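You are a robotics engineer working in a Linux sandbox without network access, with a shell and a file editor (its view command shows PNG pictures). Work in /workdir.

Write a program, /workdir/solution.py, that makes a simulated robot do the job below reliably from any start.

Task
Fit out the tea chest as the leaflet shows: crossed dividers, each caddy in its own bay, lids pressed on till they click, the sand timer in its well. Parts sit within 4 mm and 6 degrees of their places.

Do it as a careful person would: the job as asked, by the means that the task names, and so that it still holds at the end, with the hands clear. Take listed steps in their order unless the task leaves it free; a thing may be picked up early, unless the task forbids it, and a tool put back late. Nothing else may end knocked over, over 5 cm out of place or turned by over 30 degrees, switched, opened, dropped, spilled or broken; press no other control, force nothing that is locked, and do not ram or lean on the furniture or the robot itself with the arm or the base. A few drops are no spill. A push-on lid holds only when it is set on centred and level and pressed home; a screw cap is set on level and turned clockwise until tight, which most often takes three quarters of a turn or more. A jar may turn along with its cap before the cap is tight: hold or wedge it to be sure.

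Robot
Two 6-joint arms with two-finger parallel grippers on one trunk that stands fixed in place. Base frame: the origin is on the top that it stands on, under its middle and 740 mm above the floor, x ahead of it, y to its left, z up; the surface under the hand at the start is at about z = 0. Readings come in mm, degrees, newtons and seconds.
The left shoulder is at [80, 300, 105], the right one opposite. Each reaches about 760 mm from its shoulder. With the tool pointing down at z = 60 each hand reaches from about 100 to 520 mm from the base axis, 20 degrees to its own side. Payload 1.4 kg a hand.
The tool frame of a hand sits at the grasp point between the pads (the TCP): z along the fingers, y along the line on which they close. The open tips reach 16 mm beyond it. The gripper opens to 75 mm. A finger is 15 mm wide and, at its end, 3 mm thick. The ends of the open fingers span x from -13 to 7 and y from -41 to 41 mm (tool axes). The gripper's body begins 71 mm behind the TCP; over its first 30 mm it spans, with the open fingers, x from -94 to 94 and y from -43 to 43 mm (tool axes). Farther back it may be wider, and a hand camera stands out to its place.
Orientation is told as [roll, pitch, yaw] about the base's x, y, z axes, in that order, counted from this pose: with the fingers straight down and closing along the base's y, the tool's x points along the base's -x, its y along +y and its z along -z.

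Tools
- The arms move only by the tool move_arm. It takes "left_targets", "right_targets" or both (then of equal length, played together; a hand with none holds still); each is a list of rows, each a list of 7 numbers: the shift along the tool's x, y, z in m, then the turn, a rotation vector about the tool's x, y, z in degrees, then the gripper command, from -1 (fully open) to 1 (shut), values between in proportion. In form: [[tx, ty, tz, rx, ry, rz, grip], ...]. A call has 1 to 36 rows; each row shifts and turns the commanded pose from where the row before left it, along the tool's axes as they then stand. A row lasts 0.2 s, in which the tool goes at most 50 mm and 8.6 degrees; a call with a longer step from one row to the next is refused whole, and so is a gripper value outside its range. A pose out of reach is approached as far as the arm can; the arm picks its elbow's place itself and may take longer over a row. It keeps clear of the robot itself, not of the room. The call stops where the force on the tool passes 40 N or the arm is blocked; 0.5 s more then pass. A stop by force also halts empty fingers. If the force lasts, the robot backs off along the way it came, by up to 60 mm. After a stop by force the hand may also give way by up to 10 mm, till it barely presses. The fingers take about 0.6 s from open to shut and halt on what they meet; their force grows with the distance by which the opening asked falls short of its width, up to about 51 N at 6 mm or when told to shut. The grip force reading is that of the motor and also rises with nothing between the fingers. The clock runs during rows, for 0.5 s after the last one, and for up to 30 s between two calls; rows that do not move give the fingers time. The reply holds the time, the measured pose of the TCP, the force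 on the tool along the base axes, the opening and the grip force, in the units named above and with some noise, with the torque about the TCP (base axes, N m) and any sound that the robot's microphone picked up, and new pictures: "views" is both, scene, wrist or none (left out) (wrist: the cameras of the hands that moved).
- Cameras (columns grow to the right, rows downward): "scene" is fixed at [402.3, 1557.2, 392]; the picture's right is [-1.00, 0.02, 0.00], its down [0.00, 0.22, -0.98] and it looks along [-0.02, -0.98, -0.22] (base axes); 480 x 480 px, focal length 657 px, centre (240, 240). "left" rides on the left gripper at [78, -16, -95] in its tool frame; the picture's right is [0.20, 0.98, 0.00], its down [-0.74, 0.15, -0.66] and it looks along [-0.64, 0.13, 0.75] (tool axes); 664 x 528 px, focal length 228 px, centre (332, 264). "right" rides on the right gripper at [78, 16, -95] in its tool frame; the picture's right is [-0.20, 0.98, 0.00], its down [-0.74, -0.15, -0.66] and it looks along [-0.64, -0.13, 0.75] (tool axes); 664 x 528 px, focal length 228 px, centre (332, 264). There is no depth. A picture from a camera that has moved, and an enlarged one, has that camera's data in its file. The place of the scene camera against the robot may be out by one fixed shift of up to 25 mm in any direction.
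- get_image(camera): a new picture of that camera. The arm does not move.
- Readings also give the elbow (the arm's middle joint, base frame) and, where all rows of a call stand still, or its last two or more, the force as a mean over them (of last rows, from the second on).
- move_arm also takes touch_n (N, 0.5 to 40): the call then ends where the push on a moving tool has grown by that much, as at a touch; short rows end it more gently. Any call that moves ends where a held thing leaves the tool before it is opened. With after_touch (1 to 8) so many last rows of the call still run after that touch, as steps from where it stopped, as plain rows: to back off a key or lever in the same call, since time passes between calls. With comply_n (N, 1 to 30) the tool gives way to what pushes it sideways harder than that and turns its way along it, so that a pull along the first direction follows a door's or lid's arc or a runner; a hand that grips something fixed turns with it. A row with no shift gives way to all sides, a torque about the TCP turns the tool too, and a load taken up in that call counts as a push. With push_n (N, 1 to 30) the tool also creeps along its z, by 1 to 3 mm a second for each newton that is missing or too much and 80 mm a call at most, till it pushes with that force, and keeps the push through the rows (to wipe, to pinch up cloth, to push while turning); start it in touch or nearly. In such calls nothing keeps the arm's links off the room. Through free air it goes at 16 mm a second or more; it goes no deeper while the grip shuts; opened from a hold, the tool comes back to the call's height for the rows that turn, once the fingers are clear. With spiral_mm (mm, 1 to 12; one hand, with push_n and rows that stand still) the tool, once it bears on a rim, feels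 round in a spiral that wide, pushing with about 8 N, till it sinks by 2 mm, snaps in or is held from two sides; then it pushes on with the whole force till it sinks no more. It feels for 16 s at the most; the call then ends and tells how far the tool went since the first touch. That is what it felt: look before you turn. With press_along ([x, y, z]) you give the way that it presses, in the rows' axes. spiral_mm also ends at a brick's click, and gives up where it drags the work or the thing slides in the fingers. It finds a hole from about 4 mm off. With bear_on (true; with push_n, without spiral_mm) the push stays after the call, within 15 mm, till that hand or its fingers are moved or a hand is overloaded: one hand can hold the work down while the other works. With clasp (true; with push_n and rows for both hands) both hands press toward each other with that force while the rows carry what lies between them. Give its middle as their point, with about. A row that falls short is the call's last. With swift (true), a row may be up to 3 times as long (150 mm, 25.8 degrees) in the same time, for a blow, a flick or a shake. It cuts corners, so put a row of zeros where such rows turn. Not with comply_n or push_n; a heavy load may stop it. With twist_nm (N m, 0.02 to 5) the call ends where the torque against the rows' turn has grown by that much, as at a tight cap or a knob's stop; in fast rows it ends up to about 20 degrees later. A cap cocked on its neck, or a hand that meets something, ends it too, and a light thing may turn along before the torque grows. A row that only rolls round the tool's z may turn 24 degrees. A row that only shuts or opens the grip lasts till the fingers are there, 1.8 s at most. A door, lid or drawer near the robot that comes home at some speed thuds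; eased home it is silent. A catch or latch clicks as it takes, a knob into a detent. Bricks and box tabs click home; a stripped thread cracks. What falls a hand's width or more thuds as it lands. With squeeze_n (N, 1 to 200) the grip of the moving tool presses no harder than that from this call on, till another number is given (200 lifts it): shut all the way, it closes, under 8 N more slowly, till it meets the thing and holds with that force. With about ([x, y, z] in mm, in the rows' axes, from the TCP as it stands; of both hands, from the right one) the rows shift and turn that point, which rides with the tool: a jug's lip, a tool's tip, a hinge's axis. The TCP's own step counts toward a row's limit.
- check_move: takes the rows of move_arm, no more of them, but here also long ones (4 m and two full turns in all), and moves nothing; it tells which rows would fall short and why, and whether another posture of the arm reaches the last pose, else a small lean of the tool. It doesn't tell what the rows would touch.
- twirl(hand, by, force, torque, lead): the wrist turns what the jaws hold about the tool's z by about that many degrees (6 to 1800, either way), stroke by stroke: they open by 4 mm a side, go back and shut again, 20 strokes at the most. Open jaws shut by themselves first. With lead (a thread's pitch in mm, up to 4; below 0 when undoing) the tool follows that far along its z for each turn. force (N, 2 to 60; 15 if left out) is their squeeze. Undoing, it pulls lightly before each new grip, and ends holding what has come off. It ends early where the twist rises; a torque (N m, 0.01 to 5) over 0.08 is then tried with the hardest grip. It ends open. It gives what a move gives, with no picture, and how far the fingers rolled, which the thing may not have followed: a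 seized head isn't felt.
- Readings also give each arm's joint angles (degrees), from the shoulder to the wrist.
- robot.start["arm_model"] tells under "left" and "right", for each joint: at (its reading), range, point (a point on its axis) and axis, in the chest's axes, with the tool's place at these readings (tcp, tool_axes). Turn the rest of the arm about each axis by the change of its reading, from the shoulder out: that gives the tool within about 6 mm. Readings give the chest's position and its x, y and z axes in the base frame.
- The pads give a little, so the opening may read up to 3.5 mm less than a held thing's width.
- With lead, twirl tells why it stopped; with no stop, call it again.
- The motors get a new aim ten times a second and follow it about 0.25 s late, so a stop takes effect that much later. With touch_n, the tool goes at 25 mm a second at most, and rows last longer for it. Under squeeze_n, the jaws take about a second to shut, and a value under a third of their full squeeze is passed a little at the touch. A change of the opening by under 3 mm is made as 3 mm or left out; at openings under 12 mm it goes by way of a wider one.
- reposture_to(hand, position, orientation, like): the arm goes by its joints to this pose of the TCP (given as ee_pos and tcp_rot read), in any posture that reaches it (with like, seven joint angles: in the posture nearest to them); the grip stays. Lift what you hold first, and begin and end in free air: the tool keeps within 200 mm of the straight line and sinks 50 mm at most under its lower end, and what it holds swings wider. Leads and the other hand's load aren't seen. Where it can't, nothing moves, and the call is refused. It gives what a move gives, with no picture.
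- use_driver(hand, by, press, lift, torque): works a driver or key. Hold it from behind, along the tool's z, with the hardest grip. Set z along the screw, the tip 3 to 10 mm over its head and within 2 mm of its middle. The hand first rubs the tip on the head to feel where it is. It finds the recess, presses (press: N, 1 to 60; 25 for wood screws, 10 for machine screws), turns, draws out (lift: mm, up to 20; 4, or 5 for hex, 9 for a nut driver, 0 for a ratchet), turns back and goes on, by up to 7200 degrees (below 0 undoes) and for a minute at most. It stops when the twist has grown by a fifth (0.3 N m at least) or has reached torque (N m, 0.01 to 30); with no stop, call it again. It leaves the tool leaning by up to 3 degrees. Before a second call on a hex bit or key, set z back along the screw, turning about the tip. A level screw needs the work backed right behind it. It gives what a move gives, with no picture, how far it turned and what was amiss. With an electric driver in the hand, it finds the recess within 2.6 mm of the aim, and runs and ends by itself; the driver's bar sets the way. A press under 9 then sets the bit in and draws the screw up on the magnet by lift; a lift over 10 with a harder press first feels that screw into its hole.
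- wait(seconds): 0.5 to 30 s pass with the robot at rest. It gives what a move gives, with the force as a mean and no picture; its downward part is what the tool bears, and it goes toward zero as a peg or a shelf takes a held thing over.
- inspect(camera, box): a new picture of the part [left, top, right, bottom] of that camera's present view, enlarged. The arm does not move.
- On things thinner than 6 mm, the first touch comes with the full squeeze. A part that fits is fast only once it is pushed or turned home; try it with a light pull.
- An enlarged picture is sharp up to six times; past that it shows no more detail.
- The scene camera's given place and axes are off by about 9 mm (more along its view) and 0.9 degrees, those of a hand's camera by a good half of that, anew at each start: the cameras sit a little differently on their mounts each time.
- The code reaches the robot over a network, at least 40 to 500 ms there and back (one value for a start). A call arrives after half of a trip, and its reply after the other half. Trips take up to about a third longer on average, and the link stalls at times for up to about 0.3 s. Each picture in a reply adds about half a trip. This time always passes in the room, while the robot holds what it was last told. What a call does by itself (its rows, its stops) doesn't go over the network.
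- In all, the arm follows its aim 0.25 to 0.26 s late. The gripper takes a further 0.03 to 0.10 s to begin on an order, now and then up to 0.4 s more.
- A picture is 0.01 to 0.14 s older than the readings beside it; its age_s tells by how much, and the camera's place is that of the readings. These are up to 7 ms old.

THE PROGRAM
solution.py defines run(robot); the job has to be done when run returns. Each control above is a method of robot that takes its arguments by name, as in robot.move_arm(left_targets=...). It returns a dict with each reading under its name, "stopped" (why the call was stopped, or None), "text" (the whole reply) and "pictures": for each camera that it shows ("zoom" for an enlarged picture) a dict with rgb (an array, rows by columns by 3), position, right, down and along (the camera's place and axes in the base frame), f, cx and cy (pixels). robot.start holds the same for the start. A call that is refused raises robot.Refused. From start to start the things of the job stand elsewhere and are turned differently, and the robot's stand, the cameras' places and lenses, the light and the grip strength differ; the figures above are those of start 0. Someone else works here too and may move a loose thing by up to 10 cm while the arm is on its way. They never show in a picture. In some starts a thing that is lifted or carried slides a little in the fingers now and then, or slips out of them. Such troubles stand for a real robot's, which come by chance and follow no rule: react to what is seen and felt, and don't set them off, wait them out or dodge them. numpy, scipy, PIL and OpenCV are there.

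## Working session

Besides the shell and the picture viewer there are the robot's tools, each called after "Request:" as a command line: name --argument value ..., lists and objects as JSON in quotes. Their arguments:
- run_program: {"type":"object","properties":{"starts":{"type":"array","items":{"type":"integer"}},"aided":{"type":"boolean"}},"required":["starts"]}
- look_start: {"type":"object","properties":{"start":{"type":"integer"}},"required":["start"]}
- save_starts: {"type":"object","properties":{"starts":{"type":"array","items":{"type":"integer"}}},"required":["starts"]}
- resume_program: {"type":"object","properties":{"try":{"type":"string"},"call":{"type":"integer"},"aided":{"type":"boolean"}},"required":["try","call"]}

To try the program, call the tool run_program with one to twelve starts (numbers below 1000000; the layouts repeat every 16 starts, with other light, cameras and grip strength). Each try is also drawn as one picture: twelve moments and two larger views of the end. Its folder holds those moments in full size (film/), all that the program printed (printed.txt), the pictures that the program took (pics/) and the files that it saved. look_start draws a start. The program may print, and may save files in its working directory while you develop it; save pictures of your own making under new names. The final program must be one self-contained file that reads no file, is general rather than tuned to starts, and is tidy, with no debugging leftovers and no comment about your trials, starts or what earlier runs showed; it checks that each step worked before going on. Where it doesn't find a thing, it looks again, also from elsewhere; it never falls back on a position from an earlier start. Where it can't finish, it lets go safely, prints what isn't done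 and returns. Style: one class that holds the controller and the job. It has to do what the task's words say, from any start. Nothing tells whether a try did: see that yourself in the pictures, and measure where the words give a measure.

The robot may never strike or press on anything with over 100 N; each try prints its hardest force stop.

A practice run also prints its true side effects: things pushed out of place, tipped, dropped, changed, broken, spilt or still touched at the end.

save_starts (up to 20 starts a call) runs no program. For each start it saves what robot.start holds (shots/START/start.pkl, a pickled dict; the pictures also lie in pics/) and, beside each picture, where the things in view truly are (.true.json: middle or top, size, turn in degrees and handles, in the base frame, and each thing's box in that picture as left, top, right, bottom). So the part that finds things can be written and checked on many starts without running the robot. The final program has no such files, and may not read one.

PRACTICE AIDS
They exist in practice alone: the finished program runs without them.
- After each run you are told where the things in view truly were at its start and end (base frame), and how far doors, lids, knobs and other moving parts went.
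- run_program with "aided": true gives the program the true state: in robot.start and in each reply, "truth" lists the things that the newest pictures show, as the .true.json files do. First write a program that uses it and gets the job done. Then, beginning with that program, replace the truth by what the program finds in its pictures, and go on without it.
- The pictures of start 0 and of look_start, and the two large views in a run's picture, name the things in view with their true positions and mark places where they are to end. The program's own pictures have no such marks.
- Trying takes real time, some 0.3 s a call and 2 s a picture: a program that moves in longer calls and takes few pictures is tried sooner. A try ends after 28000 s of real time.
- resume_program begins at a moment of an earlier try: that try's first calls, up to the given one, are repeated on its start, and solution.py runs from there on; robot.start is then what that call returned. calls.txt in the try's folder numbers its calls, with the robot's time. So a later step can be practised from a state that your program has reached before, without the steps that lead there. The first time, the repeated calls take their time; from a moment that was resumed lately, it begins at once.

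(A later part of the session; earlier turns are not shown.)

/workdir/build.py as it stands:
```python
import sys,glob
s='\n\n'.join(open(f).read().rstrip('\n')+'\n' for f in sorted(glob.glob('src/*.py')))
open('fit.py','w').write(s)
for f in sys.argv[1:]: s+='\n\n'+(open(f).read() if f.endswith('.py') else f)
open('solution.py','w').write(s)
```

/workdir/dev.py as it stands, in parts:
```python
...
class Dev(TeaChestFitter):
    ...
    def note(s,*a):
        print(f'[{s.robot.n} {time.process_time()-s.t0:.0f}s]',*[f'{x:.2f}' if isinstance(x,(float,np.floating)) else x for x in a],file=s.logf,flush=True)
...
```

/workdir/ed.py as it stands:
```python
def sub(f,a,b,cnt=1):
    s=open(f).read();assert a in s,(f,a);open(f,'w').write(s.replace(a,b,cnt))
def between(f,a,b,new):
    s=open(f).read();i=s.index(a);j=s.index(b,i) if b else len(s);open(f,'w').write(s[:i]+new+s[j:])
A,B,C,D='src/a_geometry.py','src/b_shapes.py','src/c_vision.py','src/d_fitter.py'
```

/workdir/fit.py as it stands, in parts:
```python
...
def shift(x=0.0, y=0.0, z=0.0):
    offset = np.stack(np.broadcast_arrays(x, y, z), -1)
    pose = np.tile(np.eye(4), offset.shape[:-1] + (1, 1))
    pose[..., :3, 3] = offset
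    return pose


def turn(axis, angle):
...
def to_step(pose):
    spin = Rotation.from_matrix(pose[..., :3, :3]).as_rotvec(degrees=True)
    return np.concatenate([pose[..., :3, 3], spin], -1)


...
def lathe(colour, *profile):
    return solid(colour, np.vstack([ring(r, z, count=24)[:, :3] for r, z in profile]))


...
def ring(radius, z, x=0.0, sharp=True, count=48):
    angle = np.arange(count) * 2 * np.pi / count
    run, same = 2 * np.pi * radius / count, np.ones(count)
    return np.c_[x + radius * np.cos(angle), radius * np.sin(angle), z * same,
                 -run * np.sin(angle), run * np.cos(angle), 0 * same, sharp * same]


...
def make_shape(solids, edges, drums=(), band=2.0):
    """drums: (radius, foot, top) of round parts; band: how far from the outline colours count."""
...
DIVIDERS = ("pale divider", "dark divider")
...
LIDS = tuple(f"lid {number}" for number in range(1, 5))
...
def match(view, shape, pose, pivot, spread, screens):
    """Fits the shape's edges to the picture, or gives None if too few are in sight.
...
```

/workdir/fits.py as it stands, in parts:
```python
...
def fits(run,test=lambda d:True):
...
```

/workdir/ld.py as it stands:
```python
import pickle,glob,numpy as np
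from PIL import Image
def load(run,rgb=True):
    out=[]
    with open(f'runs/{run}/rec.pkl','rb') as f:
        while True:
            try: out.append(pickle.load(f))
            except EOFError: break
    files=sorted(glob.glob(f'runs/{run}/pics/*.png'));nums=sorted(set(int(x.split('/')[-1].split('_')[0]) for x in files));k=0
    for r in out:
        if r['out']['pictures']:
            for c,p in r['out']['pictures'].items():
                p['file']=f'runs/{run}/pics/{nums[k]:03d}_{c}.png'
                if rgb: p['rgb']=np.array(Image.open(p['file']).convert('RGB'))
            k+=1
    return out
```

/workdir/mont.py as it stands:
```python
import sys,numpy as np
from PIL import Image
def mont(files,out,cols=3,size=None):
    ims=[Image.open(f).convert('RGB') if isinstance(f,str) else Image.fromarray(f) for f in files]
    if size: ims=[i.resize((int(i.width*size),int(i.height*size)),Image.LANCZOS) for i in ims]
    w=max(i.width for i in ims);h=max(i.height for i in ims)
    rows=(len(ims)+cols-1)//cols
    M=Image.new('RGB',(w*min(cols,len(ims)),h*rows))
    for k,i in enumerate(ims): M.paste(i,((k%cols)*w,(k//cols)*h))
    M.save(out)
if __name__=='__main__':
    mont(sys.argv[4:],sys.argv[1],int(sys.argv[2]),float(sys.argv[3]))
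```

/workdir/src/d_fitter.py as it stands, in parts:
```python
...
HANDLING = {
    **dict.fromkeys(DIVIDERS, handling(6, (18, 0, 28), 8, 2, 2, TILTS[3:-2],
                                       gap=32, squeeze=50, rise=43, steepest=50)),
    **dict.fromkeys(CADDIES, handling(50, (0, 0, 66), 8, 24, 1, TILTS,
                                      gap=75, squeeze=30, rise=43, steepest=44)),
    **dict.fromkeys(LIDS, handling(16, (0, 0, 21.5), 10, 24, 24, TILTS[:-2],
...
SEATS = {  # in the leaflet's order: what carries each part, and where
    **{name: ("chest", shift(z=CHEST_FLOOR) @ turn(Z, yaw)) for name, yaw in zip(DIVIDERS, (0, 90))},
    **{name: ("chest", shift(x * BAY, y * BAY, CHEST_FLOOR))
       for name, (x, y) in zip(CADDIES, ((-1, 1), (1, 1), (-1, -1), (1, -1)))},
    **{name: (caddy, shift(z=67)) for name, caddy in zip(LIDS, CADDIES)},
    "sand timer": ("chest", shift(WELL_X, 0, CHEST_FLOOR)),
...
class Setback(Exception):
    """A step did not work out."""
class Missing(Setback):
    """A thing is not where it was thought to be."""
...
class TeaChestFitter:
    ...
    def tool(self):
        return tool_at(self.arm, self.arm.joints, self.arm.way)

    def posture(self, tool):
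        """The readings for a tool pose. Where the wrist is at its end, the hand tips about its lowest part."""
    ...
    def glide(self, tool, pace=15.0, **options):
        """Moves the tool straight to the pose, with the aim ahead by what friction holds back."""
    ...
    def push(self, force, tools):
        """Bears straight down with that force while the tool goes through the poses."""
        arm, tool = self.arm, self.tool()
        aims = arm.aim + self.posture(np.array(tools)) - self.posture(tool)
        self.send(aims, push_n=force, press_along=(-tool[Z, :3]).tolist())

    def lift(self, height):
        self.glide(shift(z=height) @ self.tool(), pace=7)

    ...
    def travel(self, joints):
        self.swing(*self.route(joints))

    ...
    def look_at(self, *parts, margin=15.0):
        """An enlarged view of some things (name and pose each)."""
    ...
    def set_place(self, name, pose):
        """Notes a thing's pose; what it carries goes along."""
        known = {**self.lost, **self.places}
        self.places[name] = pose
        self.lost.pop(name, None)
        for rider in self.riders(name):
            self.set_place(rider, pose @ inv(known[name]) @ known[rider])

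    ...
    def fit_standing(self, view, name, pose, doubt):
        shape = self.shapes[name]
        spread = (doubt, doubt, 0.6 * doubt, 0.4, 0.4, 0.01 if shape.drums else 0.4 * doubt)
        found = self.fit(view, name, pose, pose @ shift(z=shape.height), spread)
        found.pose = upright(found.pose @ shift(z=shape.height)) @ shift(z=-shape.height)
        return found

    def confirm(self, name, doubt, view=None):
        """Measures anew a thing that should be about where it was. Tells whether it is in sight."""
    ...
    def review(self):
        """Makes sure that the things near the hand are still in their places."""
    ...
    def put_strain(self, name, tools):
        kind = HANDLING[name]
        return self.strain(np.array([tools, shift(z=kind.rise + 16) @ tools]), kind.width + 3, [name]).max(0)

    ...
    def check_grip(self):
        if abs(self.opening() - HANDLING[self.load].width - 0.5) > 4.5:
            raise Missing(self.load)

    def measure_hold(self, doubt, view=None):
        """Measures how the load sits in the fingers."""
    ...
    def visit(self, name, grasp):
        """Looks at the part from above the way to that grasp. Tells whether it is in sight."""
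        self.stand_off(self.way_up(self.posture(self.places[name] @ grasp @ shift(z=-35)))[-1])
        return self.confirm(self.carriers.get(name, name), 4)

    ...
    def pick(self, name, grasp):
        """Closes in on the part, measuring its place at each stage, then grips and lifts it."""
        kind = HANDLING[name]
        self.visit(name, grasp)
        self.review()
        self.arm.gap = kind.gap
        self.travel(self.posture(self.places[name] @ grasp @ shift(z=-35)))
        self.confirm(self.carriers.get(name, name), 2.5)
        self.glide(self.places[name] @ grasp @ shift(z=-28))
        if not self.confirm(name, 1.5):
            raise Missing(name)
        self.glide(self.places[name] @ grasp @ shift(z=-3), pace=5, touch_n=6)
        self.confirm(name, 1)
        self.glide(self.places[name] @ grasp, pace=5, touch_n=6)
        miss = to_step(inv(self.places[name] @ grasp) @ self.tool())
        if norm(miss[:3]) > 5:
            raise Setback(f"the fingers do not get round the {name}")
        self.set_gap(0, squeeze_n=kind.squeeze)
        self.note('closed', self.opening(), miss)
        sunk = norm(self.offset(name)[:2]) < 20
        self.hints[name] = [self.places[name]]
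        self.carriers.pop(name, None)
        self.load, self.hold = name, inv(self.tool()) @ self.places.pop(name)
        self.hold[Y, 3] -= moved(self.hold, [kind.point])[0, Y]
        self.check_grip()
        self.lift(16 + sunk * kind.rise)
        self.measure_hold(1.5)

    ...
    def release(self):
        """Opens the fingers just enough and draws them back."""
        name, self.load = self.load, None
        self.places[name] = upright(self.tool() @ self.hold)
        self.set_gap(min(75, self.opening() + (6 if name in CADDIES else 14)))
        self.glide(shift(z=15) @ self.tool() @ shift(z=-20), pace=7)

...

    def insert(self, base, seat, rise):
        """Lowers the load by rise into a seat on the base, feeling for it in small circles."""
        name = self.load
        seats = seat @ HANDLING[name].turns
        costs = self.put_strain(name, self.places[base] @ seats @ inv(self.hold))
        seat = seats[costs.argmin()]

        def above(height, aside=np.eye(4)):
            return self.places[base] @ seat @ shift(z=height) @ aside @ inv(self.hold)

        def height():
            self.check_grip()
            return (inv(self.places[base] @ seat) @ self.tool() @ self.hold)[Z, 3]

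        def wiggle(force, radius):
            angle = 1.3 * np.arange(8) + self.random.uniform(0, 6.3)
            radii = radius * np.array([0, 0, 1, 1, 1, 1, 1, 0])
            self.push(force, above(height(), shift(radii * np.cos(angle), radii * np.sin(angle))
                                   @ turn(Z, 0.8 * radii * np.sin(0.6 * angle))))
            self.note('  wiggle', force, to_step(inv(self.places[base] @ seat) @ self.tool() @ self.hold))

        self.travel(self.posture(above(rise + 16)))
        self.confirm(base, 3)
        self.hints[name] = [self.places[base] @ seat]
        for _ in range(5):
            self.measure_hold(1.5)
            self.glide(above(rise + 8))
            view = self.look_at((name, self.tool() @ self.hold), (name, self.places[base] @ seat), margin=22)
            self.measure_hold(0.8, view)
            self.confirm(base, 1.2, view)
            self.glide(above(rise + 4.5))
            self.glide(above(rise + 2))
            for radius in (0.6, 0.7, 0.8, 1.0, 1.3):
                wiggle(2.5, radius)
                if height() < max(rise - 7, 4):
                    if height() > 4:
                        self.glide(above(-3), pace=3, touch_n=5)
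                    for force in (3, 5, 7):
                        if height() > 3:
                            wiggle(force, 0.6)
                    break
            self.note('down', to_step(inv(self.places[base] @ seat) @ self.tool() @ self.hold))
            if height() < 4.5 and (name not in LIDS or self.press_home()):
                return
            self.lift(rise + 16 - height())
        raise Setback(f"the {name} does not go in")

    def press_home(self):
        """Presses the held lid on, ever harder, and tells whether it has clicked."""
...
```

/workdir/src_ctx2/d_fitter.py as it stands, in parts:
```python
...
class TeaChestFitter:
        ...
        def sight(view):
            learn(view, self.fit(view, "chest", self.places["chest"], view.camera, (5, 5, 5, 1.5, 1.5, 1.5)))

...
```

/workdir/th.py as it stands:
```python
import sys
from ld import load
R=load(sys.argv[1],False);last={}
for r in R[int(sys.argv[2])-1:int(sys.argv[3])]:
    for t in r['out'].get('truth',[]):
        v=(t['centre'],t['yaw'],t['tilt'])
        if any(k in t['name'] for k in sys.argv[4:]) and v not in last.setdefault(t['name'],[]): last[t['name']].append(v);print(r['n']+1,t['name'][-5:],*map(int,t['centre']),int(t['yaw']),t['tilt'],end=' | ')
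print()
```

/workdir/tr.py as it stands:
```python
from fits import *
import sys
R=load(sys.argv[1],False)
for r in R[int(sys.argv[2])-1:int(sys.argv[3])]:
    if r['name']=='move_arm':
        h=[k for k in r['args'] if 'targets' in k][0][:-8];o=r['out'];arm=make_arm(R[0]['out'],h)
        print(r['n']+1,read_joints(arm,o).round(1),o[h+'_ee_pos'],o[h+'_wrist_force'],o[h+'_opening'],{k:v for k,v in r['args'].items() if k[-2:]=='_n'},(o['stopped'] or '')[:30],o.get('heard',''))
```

```bash
cd /workdir && python mont.py v/a.png 2 1 runs/025_start11/o0490.jpg runs/025_start11/o0494.jpg runs/025_start11/o0497.jpg runs/025_start11/o0521.jpg; cat src/c_vision.py
```

```text
# ---------------------------------------------------------------------------- pictures

TABLE_RGB = np.array([88.0, 104.5, 123.0])
ANY = (-999, 999)
PAINTS = {  # ranges of hue, saturation and value once the table has been scaled to TABLE_RGB
    "table": ((203, 221), (0.2, 0.37), ANY),
    "mahogany": ((-12, 20), (0.17, 2), ANY),
    "walnut": ((2, 27), (0.1, 0.5), ANY),
    "wood": ((27, 56), (0.13, 0.62), ANY),
    "red": ((-28, 5), (0.3, 2), ANY),
    "green": ((105, 185), (0.2, 2), ANY),
    "blue": ((205, 240), (0.41, 2), ANY),
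    "yellow": ((35, 64), (0.3, 2), ANY),
    "paper": (ANY, (-1, 0.16), (70, 999)),
    "ink": ((-40, 65), (0.14, 2), ANY),
    "black": (ANY, (-1, 0.24), (-99, 70)),
    "glass": (ANY, (2, 3), ANY),
}


def table_gains(picture):
    """The gains that bring the blue table, which fills most of the picture's top, to TABLE_RGB."""
    pixels = cv2.blur(picture["rgb"], (5, 5))[:200:4, 100:-100:4].reshape(-1, 3) + 1.0
    blueness = pixels[:, 2] / pixels[:, 0]
    table = np.abs(blueness / np.percentile(blueness, 80) - 1) < 0.05
    return TABLE_RGB / np.median(pixels[table], axis=0)


def make_view(picture, gains):
    rgb = (picture["rgb"] * gains).astype(np.float32)
    hsv = cv2.cvtColor(cv2.GaussianBlur(rgb, (0, 0), 0.8), cv2.COLOR_RGB2HSV)
    hsv[..., 0] = (hsv[..., 0] + 60) % 360 - 60
    return SimpleNamespace(rgb=rgb, hsv=hsv, masks={}, focal=picture["f"],
                           centre=np.array([picture["cx"], picture["cy"]]) - 0.5,
                           size=np.array(rgb.shape[1::-1]))


def mask(view, colour):
    """How much each pixel has that colour, from 0 to 1."""
    if colour not in view.masks:
        share = np.ones(view.rgb.shape[:2], np.float32)
        for channel, ((low, high), soft) in enumerate(zip(PAINTS[colour], (6, 0.08, 20))):
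            value = view.hsv[..., channel]
            share *= np.clip(np.minimum(value - low, high - value) / soft + 0.5, 0, 1)
        view.masks[colour] = share
    return view.masks[colour]


def pixels_of(view, points):
    local = (points - view.camera[:3, 3]) @ view.camera[:3, :3]
    return view.focal * local[..., :2] / np.maximum(local[..., 2:], 1.0) + view.centre


def rays_of(view, pixels):
    return np.c_[(pixels - view.centre) / view.focal, np.ones(len(pixels))] @ view.camera[:3, :3].T


def read(image, pixels):
    """The image's values at pixels (rows x columns x 2)."""
    return cv2.remap(image, np.clip(pixels, -9, 9999).astype(np.float32), None, cv2.INTER_LINEAR,
                     borderMode=cv2.BORDER_REPLICATE)


def in_frame(view, pixels):
    return ((pixels > 3) & (pixels < view.size - 4)).all(-1)


def in_sight(view, points, screens):
    """Which points lie in the picture and not behind one of the screens (shapes with poses)."""
    clear = in_frame(view, pixels_of(view, points))
    eye = view.camera[:3, 3]
    rays = points - eye
    for shape, pose in screens:
        middle = moved(pose, [shape.middle])[0] - eye
        along = np.clip(rays @ middle / (rays ** 2).sum(1), 0, 1)
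        near = clear & (norm(rays * along[:, None] - middle, axis=1) < shape.radius + 2)
        if near.any():
            entries = cast(shape, moved(inv(pose), [eye])[0], rays[near] @ pose[:3, :3], grown=1.2)
            clear[near] = entries.min(0) > 1
    return clear


def facing_edges(view, shape, pose):
    """The edge pieces that the shape itself does not hide.

    inward points into the shape where a piece is on its outline and is zero elsewhere.
    """
    eye = moved(inv(pose), [view.camera[:3, 3]])[0]
    edges = [shape.edges]
    for (radius, foot, top), side in product(shape.drums, (-1, 1)):
        if norm(eye[:2]) > radius:
            angle = np.arctan2(eye[Y], eye[X]) + side * np.arccos(radius / norm(eye[:2]))
            x, y = radius * np.cos(angle), radius * np.sin(angle)
            edges.append(line((x, y, foot), (x, y, top), pitch=3))
    edges = np.vstack(edges)
    edges = edges[cast(shape, eye, edges[:, :3] - eye, grown=-0.25).min(0) > 1]
    rays = edges[:, :3] - eye
    across = np.cross(rays, edges[:, 3:6])
    across /= norm(across, axis=1, keepdims=True) + 1e-9
    one, other = (cast(shape, eye, rays + 0.45 * side * across) for side in (1, -1))
    side = np.isfinite(one.min(0)) * 1.0 - np.isfinite(other.min(0))
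    colours = np.array([part.colour for part in shape.solids])[np.minimum(one, other).argmin(0)]
    keep = (side != 0) | (edges[:, 6] > 0)
    edges = moved_edges(pose, edges[keep])
    return SimpleNamespace(points=edges[:, :3], runs=edges[:, 3:6], side=side[keep],
                           inward=(across * side[:, None])[keep] @ pose[:3, :3].T,
                           colours=colours[keep])


def subset(edges, keep):
    return SimpleNamespace(**{key: value[keep] for key, value in vars(edges).items()})


def colour_scores(view, shape, pose, shifts, screens):
    """For each shift: how well the colours change at the outline. Also the part of it in sight."""
    edges = facing_edges(view, shape, pose)
    edges = subset(edges, (edges.side != 0) & (edges.colours != "glass"))
    clear = in_sight(view, edges.points, screens)
    scores = np.zeros(len(shifts))
    for colour, depth in product(set(edges.colours[clear]), (0.7, 1.6)):
        part = subset(edges, clear & (edges.colours == colour))
        inner, outer = (pixels_of(view, part.points + way * shape.band * part.inward + shifts[:, None])
                        for way in (depth, -depth))
        apart = 0.7 * (1 - read(mask(view, colour), outer)) + 0.3 * read(mask(view, "table"), outer)
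        scores += (read(mask(view, colour), inner) * apart * in_frame(view, inner)).sum(1) / 2
    return scores / max(clear.sum(), 1), clear.sum() / max(len(clear), 1)


def table_shifts(reach, pitch):
    steps = np.arange(-reach, reach + 0.1, pitch)
    return np.stack(grid(steps, steps, [0.0]), -1)


def blobs(view, shape):
    """Places on the table where a patch of the shape's first colour could be that shape."""
    part = shape.solids[0]
    patches = (mask(view, part.colour) > 0.5).astype(np.uint8)
    patches = cv2.morphologyEx(patches, cv2.MORPH_OPEN, np.ones((3, 3), np.uint8))
    _, _, stats, middles = cv2.connectedComponentsWithStats(patches)
    rays = rays_of(view, middles[1:])
    depth = (part.corners[:, Z].mean() - view.camera[Z, 3]) / np.minimum(rays[:, Z], -1e-3)
    area = stats[1:, cv2.CC_STAT_AREA] * (depth / view.focal) ** 2 / norm(rays, axis=1)
    share = area / np.prod(np.sort(np.ptp(part.corners, axis=0))[1:])
    likely = (share > 0.1) & (share < 4) & (depth > 0) & (depth * norm(rays, axis=1) < 750)
    return (view.camera[:3, 3] + rays * depth[:, None])[likely, :2]


def edge_peaks(view, edges, pixels, runs, normals, span, count=5):
    """The offsets (px) and strengths (0 to 1) of the clearest steps in colour across each piece."""
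    offsets = np.arange(-span - 3, span + 3.1, 0.5)
    taps = (pixels[:, None, None] + offsets[:, None, None] * normals[:, None, None]
            + np.linspace(-0.35, 0.35, 5)[:, None] * runs[:, None, None]).reshape(len(pixels), -1, 2)
    profile = read(view.rgb, taps).reshape(len(pixels), -1, 5, 3).mean(2)
    slope = 2 * norm(ndimage.gaussian_filter1d(profile, 2.0, axis=1, order=1), axis=2)
    strength = slope / (slope + 1.5 + 0.03 * profile.mean(2))
    for colour in set(edges.colours[edges.side != 0]):
        rows = (edges.colours == colour) & (edges.side != 0)
        share = read(mask(view, colour), taps[rows]).reshape(rows.sum(), -1, 5).mean(2)
        rise = 9 * ndimage.gaussian_filter1d(share, 3.0, axis=1, order=1) * edges.side[rows, None]
        strength[rows] *= 1 + 0.7 * np.clip(rise, -1, 1)
    before, here, after = slope[:, 5:-7], slope[:, 6:-6], slope[:, 7:-5]
    strength = strength[:, 6:-6] * ((here > before) & (here >= after)) / 1.7
    places = offsets[6:-6] + np.clip(
        0.25 * (before - after) / np.minimum(before - 2 * here + after, -1e-6), -0.5, 0.5)
    best = np.argsort(-strength, axis=1)[:, :count]
    return np.take_along_axis(places, best, 1), np.take_along_axis(strength, best, 1)


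def best_step(rates, places, strengths, noise, starts, span):
    """The step (in units of its spread) that lays most edge pieces onto peaks."""
    def agree(steps, width):
        misses = places - (steps @ rates.T)[..., None]
        votes = strengths * np.exp(-0.5 * (misses / width[:, None]) ** 2)
        chosen = votes.argmax(2)[..., None]
        return (np.take_along_axis(values, chosen, 2)[..., 0] for values in (misses, votes))

    steps = starts
    for wide, kept in zip(span * np.array([0.2, 0.14, 0.1, 0.06, 0.03, 0, 0, 0]),
                          (60, 40, 30, 20, 20, 10, 3, 1)):
        width = np.maximum(wide, 1.5 * noise)
        misses, votes = agree(steps, width)
        order = np.argsort(0.004 * (steps ** 2).sum(1) - votes.mean(1))[:kept]
        steps, misses, votes = steps[order], misses[order], votes[order]
        weights = votes / width ** 2
        firmness = (rates.T * weights[:, None]) @ rates
        pull = (weights * misses) @ rates - steps
        steps = steps + np.linalg.solve(firmness + np.eye(6), pull[..., None])[..., 0]
    return steps[0], firmness[0], np.clip(votes[0] / 0.3, 0, 1).mean()


def match(view, shape, pose, pivot, spread, screens):
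    """Fits the shape's edges to the picture, or gives None if too few are in sight.

    The pose may be off by about spread (three shifts, three turns) in the axes of the pivot.
    """
    spread, step, anchor = np.array(spread, float), np.zeros(6), inv(pose) @ pivot
    for scatter in (1.0, 0.25, 0.0):
        axes = pivot @ to_pose(step * spread)
        edges = facing_edges(view, shape, axes @ inv(anchor))
        runs = (pixels_of(view, edges.points + edges.runs / 2)
                - pixels_of(view, edges.points - edges.runs / 2))
        clear = in_sight(view, edges.points, screens) & (norm(runs, axis=1) > 0.3)
        if clear.sum() < 12:
            return None
        edges, runs = subset(edges, clear), runs[clear]
        pixels = pixels_of(view, edges.points)
        normals = np.c_[-runs[:, 1], runs[:, 0]] / norm(runs, axis=1, keepdims=True)
        nudged = moved(axes @ to_pose(np.diag(spread) / 100) @ inv(axes), edges.points)
        rates = 100 * ((pixels_of(view, nudged) - pixels) * normals).sum(2).T
        span = int(np.clip(3 * scatter * np.percentile(norm(rates, axis=1), 85), 4, 60))
        places, strengths = edge_peaks(view, edges, pixels, runs, normals, span)
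        noise = np.hypot(0.45, 0.12 * view.focal / norm(edges.points - view.camera[:3, 3], axis=1))
        starts = np.random.default_rng(0).normal(size=(1 + int(1200 * scatter), 6))
        starts *= scatter * np.linspace(0, 1.6, len(starts))[:, None] ** 0.5
        step, firmness, quality = best_step(rates, places + (rates @ step)[:, None], strengths,
                                            noise, step + starts, span)
    return SimpleNamespace(pose=pivot @ to_pose(step * spread) @ inv(anchor), anchor=anchor,
                           firmness=firmness / np.outer(spread, spread), quality=quality,
                           surprise=norm(step), share=clear.mean(), edges=edges)




def find_leaflet(views, chest, direction):
    """The pose beyond the chest at which the leaflet's eight drawings show best, and how well."""
    across, up, margin = grid(np.add.outer((-150, -50, 50, 150), (-20, 15)).ravel(), (60, 188), (-45, 50))
    ink, paper = (np.c_[across, 0.473 * way - 96, 0.881 * way + 2] for way in (up, up + margin))
    results = []
    for yaw in np.arange(direction - 180, direction, 4):
        poses = shift(*chest) @ turn(Z, yaw) @ shift(*grid(range(-300, 301, 12), range(180, 560, 10)))
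        scores = np.zeros(len(poses))
        for view in views:
            dark, light = (pixels_of(view, moved(poses, spots)) for spots in (ink, paper))
            scores += (read(mask(view, "ink"), dark) * read(mask(view, "paper"), light)
                       * in_frame(view, dark) * in_frame(view, light)).mean(1) / len(views)
        results.append((poses[scores.argmax()], scores.max()))
    return max(results, key=lambda result: result[1])


def label_votes(view, pose, screens):
    """For each degree round a caddy: from 1 where its white label shows to -1 where its paint does."""
    points = moved(pose @ turn(Z, np.arange(360)), [(25.4, 0, z) for z in (61.5, 48, 67.5, 42)])
    rays = view.camera[:3, 3] - points[:, 0]
    facing = np.cos(np.radians(bearing(rays) - heading(pose) - np.arange(360)))
    clear = in_sight(view, points.reshape(-1, 3), screens).reshape(360, -1).all(1)
    white = read(view.rgb, pixels_of(view, points)).min(2) + 5
    contrast = np.log(white[:, :2] / white[:, 2:]).min(1)
    return np.clip(contrast / 0.15 - 1.6, -1, 1) * np.clip(4 * facing - 1, 0, 1) * clear
```

View /workdir/v/a.png

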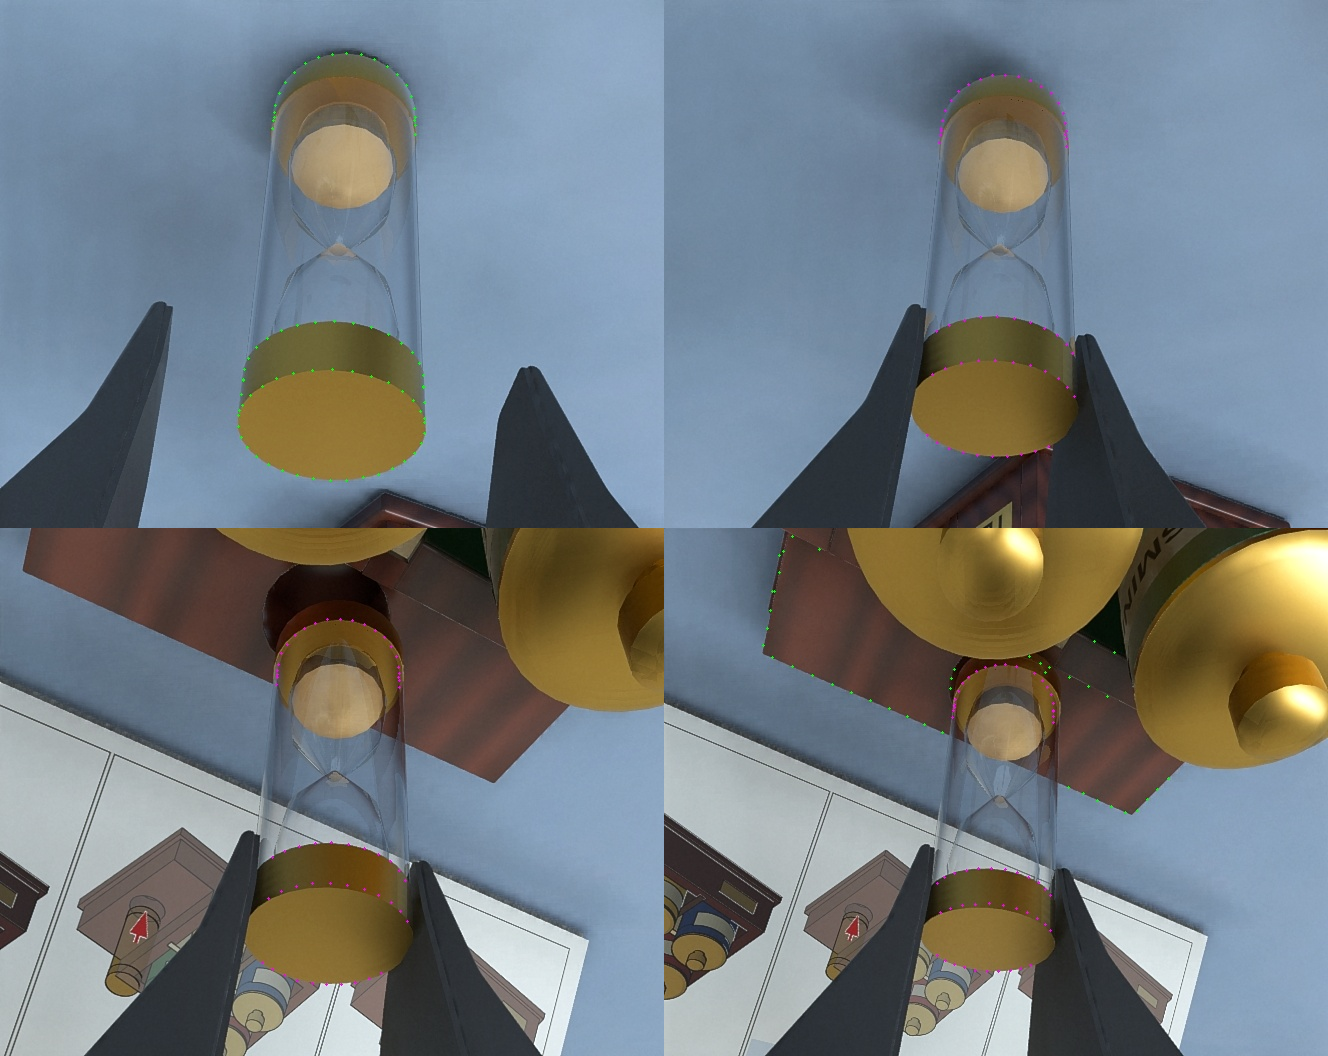

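```bash
cd /workdir && cat fits.py; ./rng 025_start9 432 446 | cut -c1-120;  python th.py 025_start9 430 450 timer; python mont.py v/a.png 3 0.6 runs/025_start9/o0436.jpg runs/025_start9/o0439.jpg runs/025_start9/o0440.jpg
```

```text
from fit import *
import fit,pickle
from ld import load
from PIL import Image
from mont import mont
np.set_printoptions(suppress=True,linewidth=200,precision=2)
def fits(run,test=lambda d:True):
    R=load(run,False)
    with open(f'runs/{run}/fits.pkl','rb') as f:
        while True:
            try: d=SimpleNamespace(**pickle.load(f))
            except EOFError: return
            if not test(d): continue
            p=dict(list(R[d.n-1]['out']['pictures'].values())[0]);p['rgb']=np.array(Image.open(p['file']).convert('RGB'))
            d.view=make_view(p,d.gains);d.view.camera=d.camera;d.tool=d.camera@inv(d.mount);d.run=run
            P=dict(d.places)
            if d.load: P[d.load]=d.tool@d.hold
            d.screens=[(hand_shape(d.opening),d.tool)]+[(SHAPES[k],v) for k,v in P.items() if k in SHAPES and k not in(d.name,'wall')]
            yield d
def draw(v,*ms):
    im=np.clip(v.rgb*1.3,0,255).astype('u1').copy()
    for m in ms:
        if m:
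            for a in pixels_of(v,m.edges.points): cv2.circle(im,(int(a[0]+.5),int(a[1]+.5)),1,(0,255,0),-1)
    return im
[433] fit sand timer q0.91 c0.64 sh1.00 [ 0.3 -0.2 0.1 0.2 0.3 0. ]
[435] fit sand timer q0.91 c0.68 sh1.00 [-0.2 -0.1 -0.4 -0.1 0.2 0. ]
[437] closed 27.50 [-0.4 0.18 -0.11 -0. -0.41 -0.25]
[439] fit sand timer q0.61 c0.12 sh0.72 [ 2.5 0.1 1.8 -0.1 -7.6 0. ]
[440] fit sand timer q0.64 c0.12 sh0.72 [ 2.7 -0. 1.6 -0.1 -7.7 0. ]
[440] TROUBLE Setback('the sand timer is not seen in the fingers')
[441] rest [360.1 80.1] 2.32
[442] REPLY stopped in row 4 (left hand): the held thing left the tool; the commanded pose is now the measured one {}
[443] TROUBLE Missing('the sand timer is not where it was')
430 timer 286 101 39 20 0 | 438 timer 285 101 42 16 1 | 439 timer 285 102 42 16 1 | 442 timer 290 98 39 13 0 | Traceback (most recent call last):
  File "/workdir/mont.py", line 12, in <module>
    mont(sys.argv[4:],sys.argv[1],int(sys.argv[2]),float(sys.argv[3]))
    ~~~~^^^^^^^^^^^^^^^^^^^^^^^^^^^^^^^^^^^^^^^^^^^^^^^^^^^^^^^^^^^^^^
  File "/workdir/mont.py", line 4, in mont
    ims=[Image.open(f).convert('RGB') if isinstance(f,str) else Image.fromarray(f) for f in files]
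         ~~~~~~~~~~^^^
    fp = builtins.open(filename, "rb")
FileNotFoundError: [Errno 2] No such file or directory: 'runs/025_start9/o0436.jpg'
```

```bash
cd /workdir && cat > t1.py <<'E'
from fits import *
import glob
def tm(g,rings):
    return make_shape([lathe("yellow", (14, 69), (14, 78)), lathe("yellow", (13, 0), (14, 1), (14, 9)),
                       lathe("glass", (g, 9), (g, 69))],
                      [ring(14, z, sharp=z > 1, count=32) for z in rings],[(14, 1, 9), (14, 69, 78)])
V=[tm(13.5,(78,69,1)),tm(13.5,(78,69,9,1)),tm(10.5,(78,69,9,1))]
for run in sorted(glob.glob('runs/02[45]*')):
    run=run[5:];F=list(fits(run,lambda d:d.name=='sand timer'==d.load))[:3];out=''
    for sh in V:
        hold=inv(F[0].tool)@F[0].pose;b=[];q=[]
        for d in F:
            m=match(d.view,sh,d.tool@hold,d.tool@shift(z=8),(1.5,.45,1.5,.75,3,.6),d.screens);hold=inv(d.tool)@m.pose;b.append(hold[:3,3]);q.append(m.quality)
        out+=f' | {norm(np.array(b[1:])-b[0],axis=1).round(1)} {np.round(q,2)}'
    print(run,out)
E
python t1.py; for r in "024_start4 350" "025_start11 318" "025_start13 332"; do set -- $r; python tr.py $1 $(($2-2)) $2; python th.py $1 $(($2-1)) $(($2+2)) lid; done
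```

```text
024_start1  | [0.1 0.1] [0.93 1.   0.98] | [0.6 0.6] [0.87 0.89 0.91] | [0.6 0.6] [0.85 0.88 0.9 ]
024_start2  | [0.2 0.1] [0.97 0.99 1.  ] | [0.3 0.2] [0.9  0.88 0.95] | [0.3 0.2] [0.89 0.9  0.94]
024_start3  | [0.4 0.4] [0.9  0.98 0.98] | [0.8 0.8] [0.81 0.87 0.9 ] | [0.7 0.7] [0.83 0.86 0.88]
024_start4  | [0.4 0.3] [0.95 0.99 0.99] | [0.6 0.6] [0.83 0.96 0.95] | [0.5 0.5] [0.82 0.95 0.94]
024_start5  | [0.6 0.6] [0.9  0.95 1.  ] | [0.5 0.8] [0.78 0.91 0.97] | [0.6 0.7] [0.78 0.92 0.96]
024_start7  | [0.3 0.3] [0.93 0.98 0.94] | [0.6 0.9] [0.81 0.94 0.89] | [0.6 0.8] [0.83 0.95 0.91]
025_start10  | [5.3 5.5] [0.93 0.86 0.86] | [0.2 0.2] [0.78 0.88 0.94] | [0.2 0.2] [0.78 0.9  0.94]
025_start11  | [6.1 6.2] [0.94 0.82 0.83] | [0.6 0.7] [0.87 0.86 0.91] | [0.6 0.6] [0.88 0.87 0.9 ]
025_start12  | [0.4 0.5] [0.89 0.98 0.97] | [0.3 0.4] [0.77 0.87 0.86] | [0.3 0.4] [0.76 0.86 0.86]
025_start13  | [0.3 4. ] [0.96 0.95 0.75] | [0.4 0.8] [0.87 0.9  0.86] | [0.5 0.8] [0.86 0.91 0.85]
025_start14  | [5.5 5.6] [0.92 0.81 0.83] | [0.8 0.9] [0.85 0.9  0.87] | [0.7 0.8] [0.85 0.92 0.87]
025_start9  | [0.1 3.8] [0.61 0.63 0.6 ] | [0.2 2.7] [0.56 0.58 0.48] | [0.1 3.9] [0.54 0.55 0.49]
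348 [33.1 44.6 63.3 38.4  3.1 -1. ] [518.5, 610.6, 50.9] [0.6, -0.5, -1.3] 14.5 {}  
350 [16.4 22.4 66.2 56.3  2.1 -2.8] [504.9, 439.5, 193.7] [0.7, -0.2, 0.6] 0.0 {} stopped in row 14 (left hand): thud
349 y lid 522 607 26 -166 1 | 349 y lid 391 215 90 -164 0 | 349 y lid 663 383 14 -153 0 | 349 y lid 367 159 90 133 0 | 350 y lid 519 491 14 -173 0 | 
318 [26.8 17.8 82.9 41.2 -0.8  0.6] [477.5, 507.5, 153.7] [1.8, 1.7, 0.8] 0.0 {} stopped in row 15 (left hand): thud
317 y lid 778 351 14 -19 0 | 317 y lid 357 202 90 75 0 | 317 y lid 591 578 30 123 0 | 317 y lid 672 515 14 39 0 | 318 y lid 524 540 14 132 0 | 
330 [60.4 44.2 63.4 42.7  0.2 -0.8] [324.4, 167.3, 46.7] [-0.5, 0.5, -1.6] 14.6 {}  
332 [43.7 24.7 61.6 65.   0.8  0.1] [382.0, 11.2, 188.8] [1.9, 0.9, 0.2] 0.0 {} stopped in row 14 (right hand) thud
331 y lid 220 159 14 -90 0 | 331 y lid 327 168 26 3 1 | 331 y lid 341 -233 90 -159 0 | 331 y lid 399 -238 90 157 0 | 332 y lid 390 87 14 12 0 | 
```

```bash
cd /workdir && cat > slides.py <<'E'
from fits import *
import sys,glob
for run in sorted(glob.glob('runs/'+sys.argv[1]+'*')):
    out=[]
    with open(f'{run}/fits.pkl','rb') as f:
        while True:
            try: d=SimpleNamespace(**pickle.load(f))
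            except EOFError: break
            if d.name==d.load:
                s=to_step(inv(d.pivot)@d.out@inv(d.pose)@d.pivot)
                if norm(s[:3])>3.1 or norm(s[3:])>4 or d.quality<.7: out.append(f'\n   {d.n} {d.name} q{d.quality:.2f} {s.round(1)}')
    if out: print(run,*out[:6])
E
python slides.py '02[0345]'
sed -i 's/^V=.*/V=[tm(13.5,(78,69,z,1)) for z in (8,8.5,9.5)]/' t1.py; python t1.py | head -8
```

```text
runs/024_start7 
   325 lid 2 q0.94 [-3.3  0.1 -0.1 -0.1 -0.5  0. ]
runs/025_start10 
   545 sand timer q0.84 [ 1.3  0.  -2.3  0.7  4.4 -0.2]
runs/025_start11 
   259 blue caddy q0.97 [ 1.7  0.   4.6 -0.  -1.2  0. ] 
   554 sand timer q0.68 [ 0.2 -0.2 -0.6  0.4  0.5 -0.1] 
   634 sand timer q0.94 [ 1.8 -0.5 -2.8  0.9  2.8 -0.1]
runs/025_start12 
   298 lid 3 q0.96 [-3.2 -0.2  0.9  0.1 -0.1 -0. ]
runs/025_start13 
   270 lid 2 q0.96 [-3.4 -0.1 -2.2  0.2 -0.4 -0. ]
runs/025_start14 
   499 sand timer q0.72 [-0.9  0.1 -0.5  0.1  5.5 -0. ]
runs/025_start9 
   439 sand timer q0.61 [ 2.5  0.1  1.8 -0.1 -7.6  0. ] 
   440 sand timer q0.64 [ 2.7 -0.   1.6 -0.1 -7.7  0. ]
024_start1  | [0.1 0.1] [0.95 0.99 0.98] | [0.2 0.2] [0.91 0.98 0.97] | [0.1 0.2] [0.84 0.9  0.88]
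024_start2  | [0.3 0.2] [0.92 0.99 0.99] | [0.1 0.2] [0.93 0.98 0.99] | [0.2 0.1] [0.85 0.88 0.88]
024_start3  | [0.4 0.4] [0.9  0.96 0.96] | [0.4 0.4] [0.89 0.97 0.95] | [1.7 1.7] [0.77 0.85 0.84]
024_start4  | [0.4 0.5] [0.92 0.99 0.97] | [0.3 0.4] [0.9  0.99 0.98] | [1.5 0.4] [0.81 0.87 0.9 ]
024_start5  | [0.4 0.4] [0.84 0.88 0.93] | [0.5 0.5] [0.86 0.96 0.99] | [1.9 1.9] [0.76 0.88 0.86]
024_start7  | [0.3 0.3] [0.93 0.94 0.94] | [0.2 0.3] [0.89 0.97 0.94] | [0.3 1.5] [0.83 0.88 0.81]
025_start10  | [0.3 0.3] [0.89 0.96 0.94] | [0.4 0.5] [0.9  0.96 0.95] | [0.2 0.1] [0.78 0.89 0.92]
025_start11  | [0.3 0.2] [0.95 0.99 0.96] | [0.2 0.4] [0.92 0.98 0.95] | [0.2 1.4] [0.83 0.88 0.87]
```

```bash
cd /workdir && sed -i 's/^V=.*/V=[tm(13.5,(78,z,8.2,b)) for z,b in ((69,1),(69.7,1),(69.7,0.5))]/' t1.py; python t1.py | head -5; python - <<'E'
from ed import *
between(D,'    def confirm(self','    def review(self','''    def confirm(self, name, doubt, view=None):
        """Measures anew a thing that should be about where it was. Tells whether it is in sight."""
        pose = self.places[name]
        found = self.fit_standing(view or self.look_at((name, pose), margin=6 + 3 * doubt), name, pose, doubt)
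        hidden = found.share < 0.3
        if found.quality < 0.75:
            wider = self.fit_standing(self.look_at((name, pose), margin=12 + 6 * doubt), name, pose, 2 * doubt + 2)
            found = wider if wider.quality > found.quality + 0.05 else found
        if found.quality > 0.6:
            self.set_place(name, found.pose)
        elif not hidden:
            raise Missing(name)
        return found.quality > 0.6

''')
between(D,'    def measure_hold(self','    def visit(self','''    def measure_hold(self, doubt, view=None):
        """Measures how the load sits in the fingers, in which it may have slid down."""
        self.check_grip()
        tool, name = self.tool(), self.load
        view = view or self.look_at((name, tool @ self.hold))

        def fit(slide, doubt):
            return self.fit(view, name, shift(z=-slide) @ tool @ self.hold, tool @ shift(z=8),
                            doubt * np.array([1, 0.3, 1, 0.5, 2, 0.4]))

        found = fit(0, doubt)
        if found.quality < 0.8:
            wider = max((fit(slide, 4) for slide in (0, 7, 14)), key=lambda other: other.quality)
            found = wider if wider.quality > found.quality + 0.05 else found
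        if found.quality < 0.62:
            raise Setback(f"the {name} is not seen in the fingers")
        self.hold = inv(tool) @ found.pose

''')
between(D,'''            for radius in (0.6, 0.7, 0.8, 1.0, 1.3):''','''        raise Setback(f"the {name} does not go in")''','''            for radius in (0.6, 0.7, 0.8, 1.0, 1.3):
                if height() > mouth:
                    wiggle(2.5, radius)
            for force in (3, 5, 8, 11):
                if 3 < height() <= mouth and name in DIVIDERS:
                    self.measure_hold(1.5)
                    self.glide(above(height()))
                if 4 < height() <= mouth + 3:
                    self.glide(above(-3), pace=3, touch_n=5)
                if 3 < height() <= mouth + 3:
                    wiggle(force, 0.6)
            self.note('down', to_step(inv(self.places[base] @ seat) @ self.tool() @ self.hold))
            if height() < 4.5 and (name not in LIDS or self.press_home()):
                return
            self.draw_out(base, rise + 16 - height())
''')
E
grep -n "def insert" -A62 src/d_fitter.py | tail -45
```

```text
024_start1  | [0.1 0.1] [0.94 0.99 0.98] | [0.7 0.6] [0.82 0.89 0.87] | [0.6 0.7] [0.78 0.87 0.87]
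024_start2  | [0.2 0.2] [0.94 0.98 1.  ] | [0.1 0.2] [0.84 0.88 0.91] | [0.1 0.2] [0.83 0.86 0.89]
024_start3  | [0.4 0.4] [0.9  0.97 0.96] | [0.4 0.4] [0.81 0.87 0.86] | [0.4 0.4] [0.79 0.85 0.83]
024_start4  | [0.4 0.4] [0.92 0.99 0.98] | [0.4 0.4] [0.8  0.87 0.88] | [0.5 0.5] [0.78 0.87 0.86]
024_start5  | [0.3 0.4] [0.87 0.91 0.95] | [0.4 0.4] [0.72 0.75 0.78] | [0.5 0.6] [0.75 0.83 0.84]
836-                                   @ turn(Z, 0.8 * radii * np.sin(0.6 * angle))))
837-            self.note('  wiggle', force, to_step(inv(self.places[base] @ seat) @ self.tool() @ self.hold))
838-
839-        self.travel(self.posture(above(rise + 16)))
840-        self.confirm(base, 3)
841-        self.hints[name] = [self.places[base] @ seat]
842-        for _ in range(5):
843-            self.measure_hold(1.5)
844-            self.glide(above(rise + 8))
845-            view = self.look_at((name, self.tool() @ self.hold), (name, self.places[base] @ seat), margin=22)
846-            self.measure_hold(0.8, view)
847-            self.confirm(base, 1.2, view)
848-            self.glide(above(rise + 4.5))
849-            self.glide(above(rise + 2))
850-            for radius in (0.6, 0.7, 0.8, 1.0, 1.3):
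851-                if height() > mouth:
852-                    wiggle(2.5, radius)
853-            for force in (3, 5, 8, 11):
854-                if 3 < height() <= mouth and name in DIVIDERS:
855-                    self.measure_hold(1.5)
856-                    self.glide(above(height()))
857-                if 4 < height() <= mouth + 3:
858-                    self.glide(above(-3), pace=3, touch_n=5)
859-                if 3 < height() <= mouth + 3:
860-                    wiggle(force, 0.6)
861-            self.note('down', to_step(inv(self.places[base] @ seat) @ self.tool() @ self.hold))
862-            if height() < 4.5 and (name not in LIDS or self.press_home()):
863-                return
864-            self.draw_out(base, rise + 16 - height())
865-        raise Setback(f"the {name} does not go in")
866-
867-    def press_home(self):
868-        """Presses the held lid on, ever harder, and tells whether it has clicked."""
869-        start = self.tool()
870-        for force in range(6, 31, 4):
871-            self.push(force, [shift(z=(self.tool() - start)[Z, 3]) @ start] * 6)
872-            if self.load in self.clicked:
873-                break
874-        self.note('pressed', force, self.clicked)
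875-        self.lift(force / 4)
876-        return self.load in self.clicked
877-
878-    def offset(self, name):
879-        """The shift and the turn of the part from its seat."""
880-        base, seat = SEATS[name]
```

```bash
cd /workdir && python - <<'E'
from ed import *
sub(B,'''lathe("yellow", (13, 0), (14, 1), (14, 9)),
                       lathe("glass", (13.5, 9), (13.5, 69))],
                      [ring(14, z, sharp=z > 1, count=32) for z in (78, 69, 1)],
                      [(14, 1, 9), (14, 69, 78)])''','''lathe("yellow", (13, 0), (14, 1), (14, 8.2)),
                       lathe("glass", (13.5, 8.2), (13.5, 69))],
                      [ring(14, z, sharp=z > 1, count=32) for z in (78, 69, 8.2, 1)],
                      [(14, 1, 8.2), (14, 69, 78)])''')
between(D,'    def insert(self','    def press_home(self','''    def insert(self, base, seat, rise):
        """Lines the load up over a seat on the base and lowers it by rise into it."""
        name = self.load
        seats = seat @ HANDLING[name].turns
        seat = seats[self.put_strain(name, self.places[base] @ seats @ inv(self.hold)).argmin()]

        def above(gap):
            return self.places[base] @ seat @ shift(z=rise + gap) @ inv(self.hold)

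        self.travel(self.posture(above(16)))
        self.confirm(base, 3)
        self.hints[name] = [self.places[base] @ seat]
        for _ in range(5):
            self.measure_hold(1.5)
            self.glide(above(8))
            view = self.look_at((name, self.tool() @ self.hold), (name, self.places[base] @ seat), margin=22)
            self.measure_hold(0.8, view)
            self.confirm(base, 1.2, view)
            self.glide(above(4.5))
            self.glide(above(2))
            goal = self.places[base] @ seat
            if self.enter(goal, rise) and self.sink(goal) and (name not in LIDS or self.press_home()):
                return
            self.draw_out(base, rise + 16 - self.height_over(goal))
        raise Setback(f"the {name} does not go in")

    def height_over(self, goal):
        self.check_grip()
        return (inv(goal) @ self.tool() @ self.hold)[Z, 3]

    def wiggle(self, goal, force, radius):
        """Bears down while the load goes round a small circle over its goal."""
        angles = 1.3 * np.arange(8) + self.random.uniform(0, 6.3)
        radii = radius * np.array([0, 0, 1, 1, 1, 1, 1, 0])
        circle = shift(radii * np.cos(angles), radii * np.sin(angles), self.height_over(goal))
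        self.push(force, goal @ circle @ turn(Z, 0.8 * radii * np.sin(0.6 * angles)) @ inv(self.hold))
        self.note('  wiggle', force, to_step(inv(goal) @ self.tool() @ self.hold))

    def enter(self, goal, rise):
        """Feels for the mouth of the seat and tells whether the load has dipped into it."""
        for radius in (0.6, 0.7, 0.8, 1.0, 1.3):
            self.wiggle(goal, 2.5, radius)
            if self.height_over(goal) < max(rise - 6, 4):
                return True
        return False

    def sink(self, goal):
        """Lowers the load the rest of the way. A divider is kept level, or it would wedge."""
        for force in (3, 5, 8, 11):
            if self.height_over(goal) > 3 and self.load in DIVIDERS:
                self.measure_hold(1.5)
                self.glide(goal @ shift(z=self.height_over(goal)) @ inv(self.hold))
            if self.height_over(goal) > 4:
                self.glide(goal @ shift(z=-3) @ inv(self.hold), pace=3, touch_n=5)
            if self.height_over(goal) > 3:
                self.wiggle(goal, force, 0.6)
        self.note('down', to_step(inv(goal) @ self.tool() @ self.hold))
        return self.height_over(goal) < 4.5

    def draw_out(self, base, height):
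        """Lifts the load out of its seat. If the base comes along, both are put back."""
        low = self.tool()
        self.lift(height)
        found = self.fit_standing(self.look_at((base, self.places[base])), base, self.places[base], 2.5)
        if found.share > 0.15 and found.quality < 0.55:
            self.glide(low, pace=3, touch_n=12)
            self.release()
            raise Missing(base)

''')
sub(D,'''        self.lift(16 + sunk * kind.rise)
''','''        if sunk:
            self.draw_out(SEATS[name][0], kind.rise + 16)
        else:
            self.lift(16)
''')
E
python build.py dev.py
```

```text
(no output)
```

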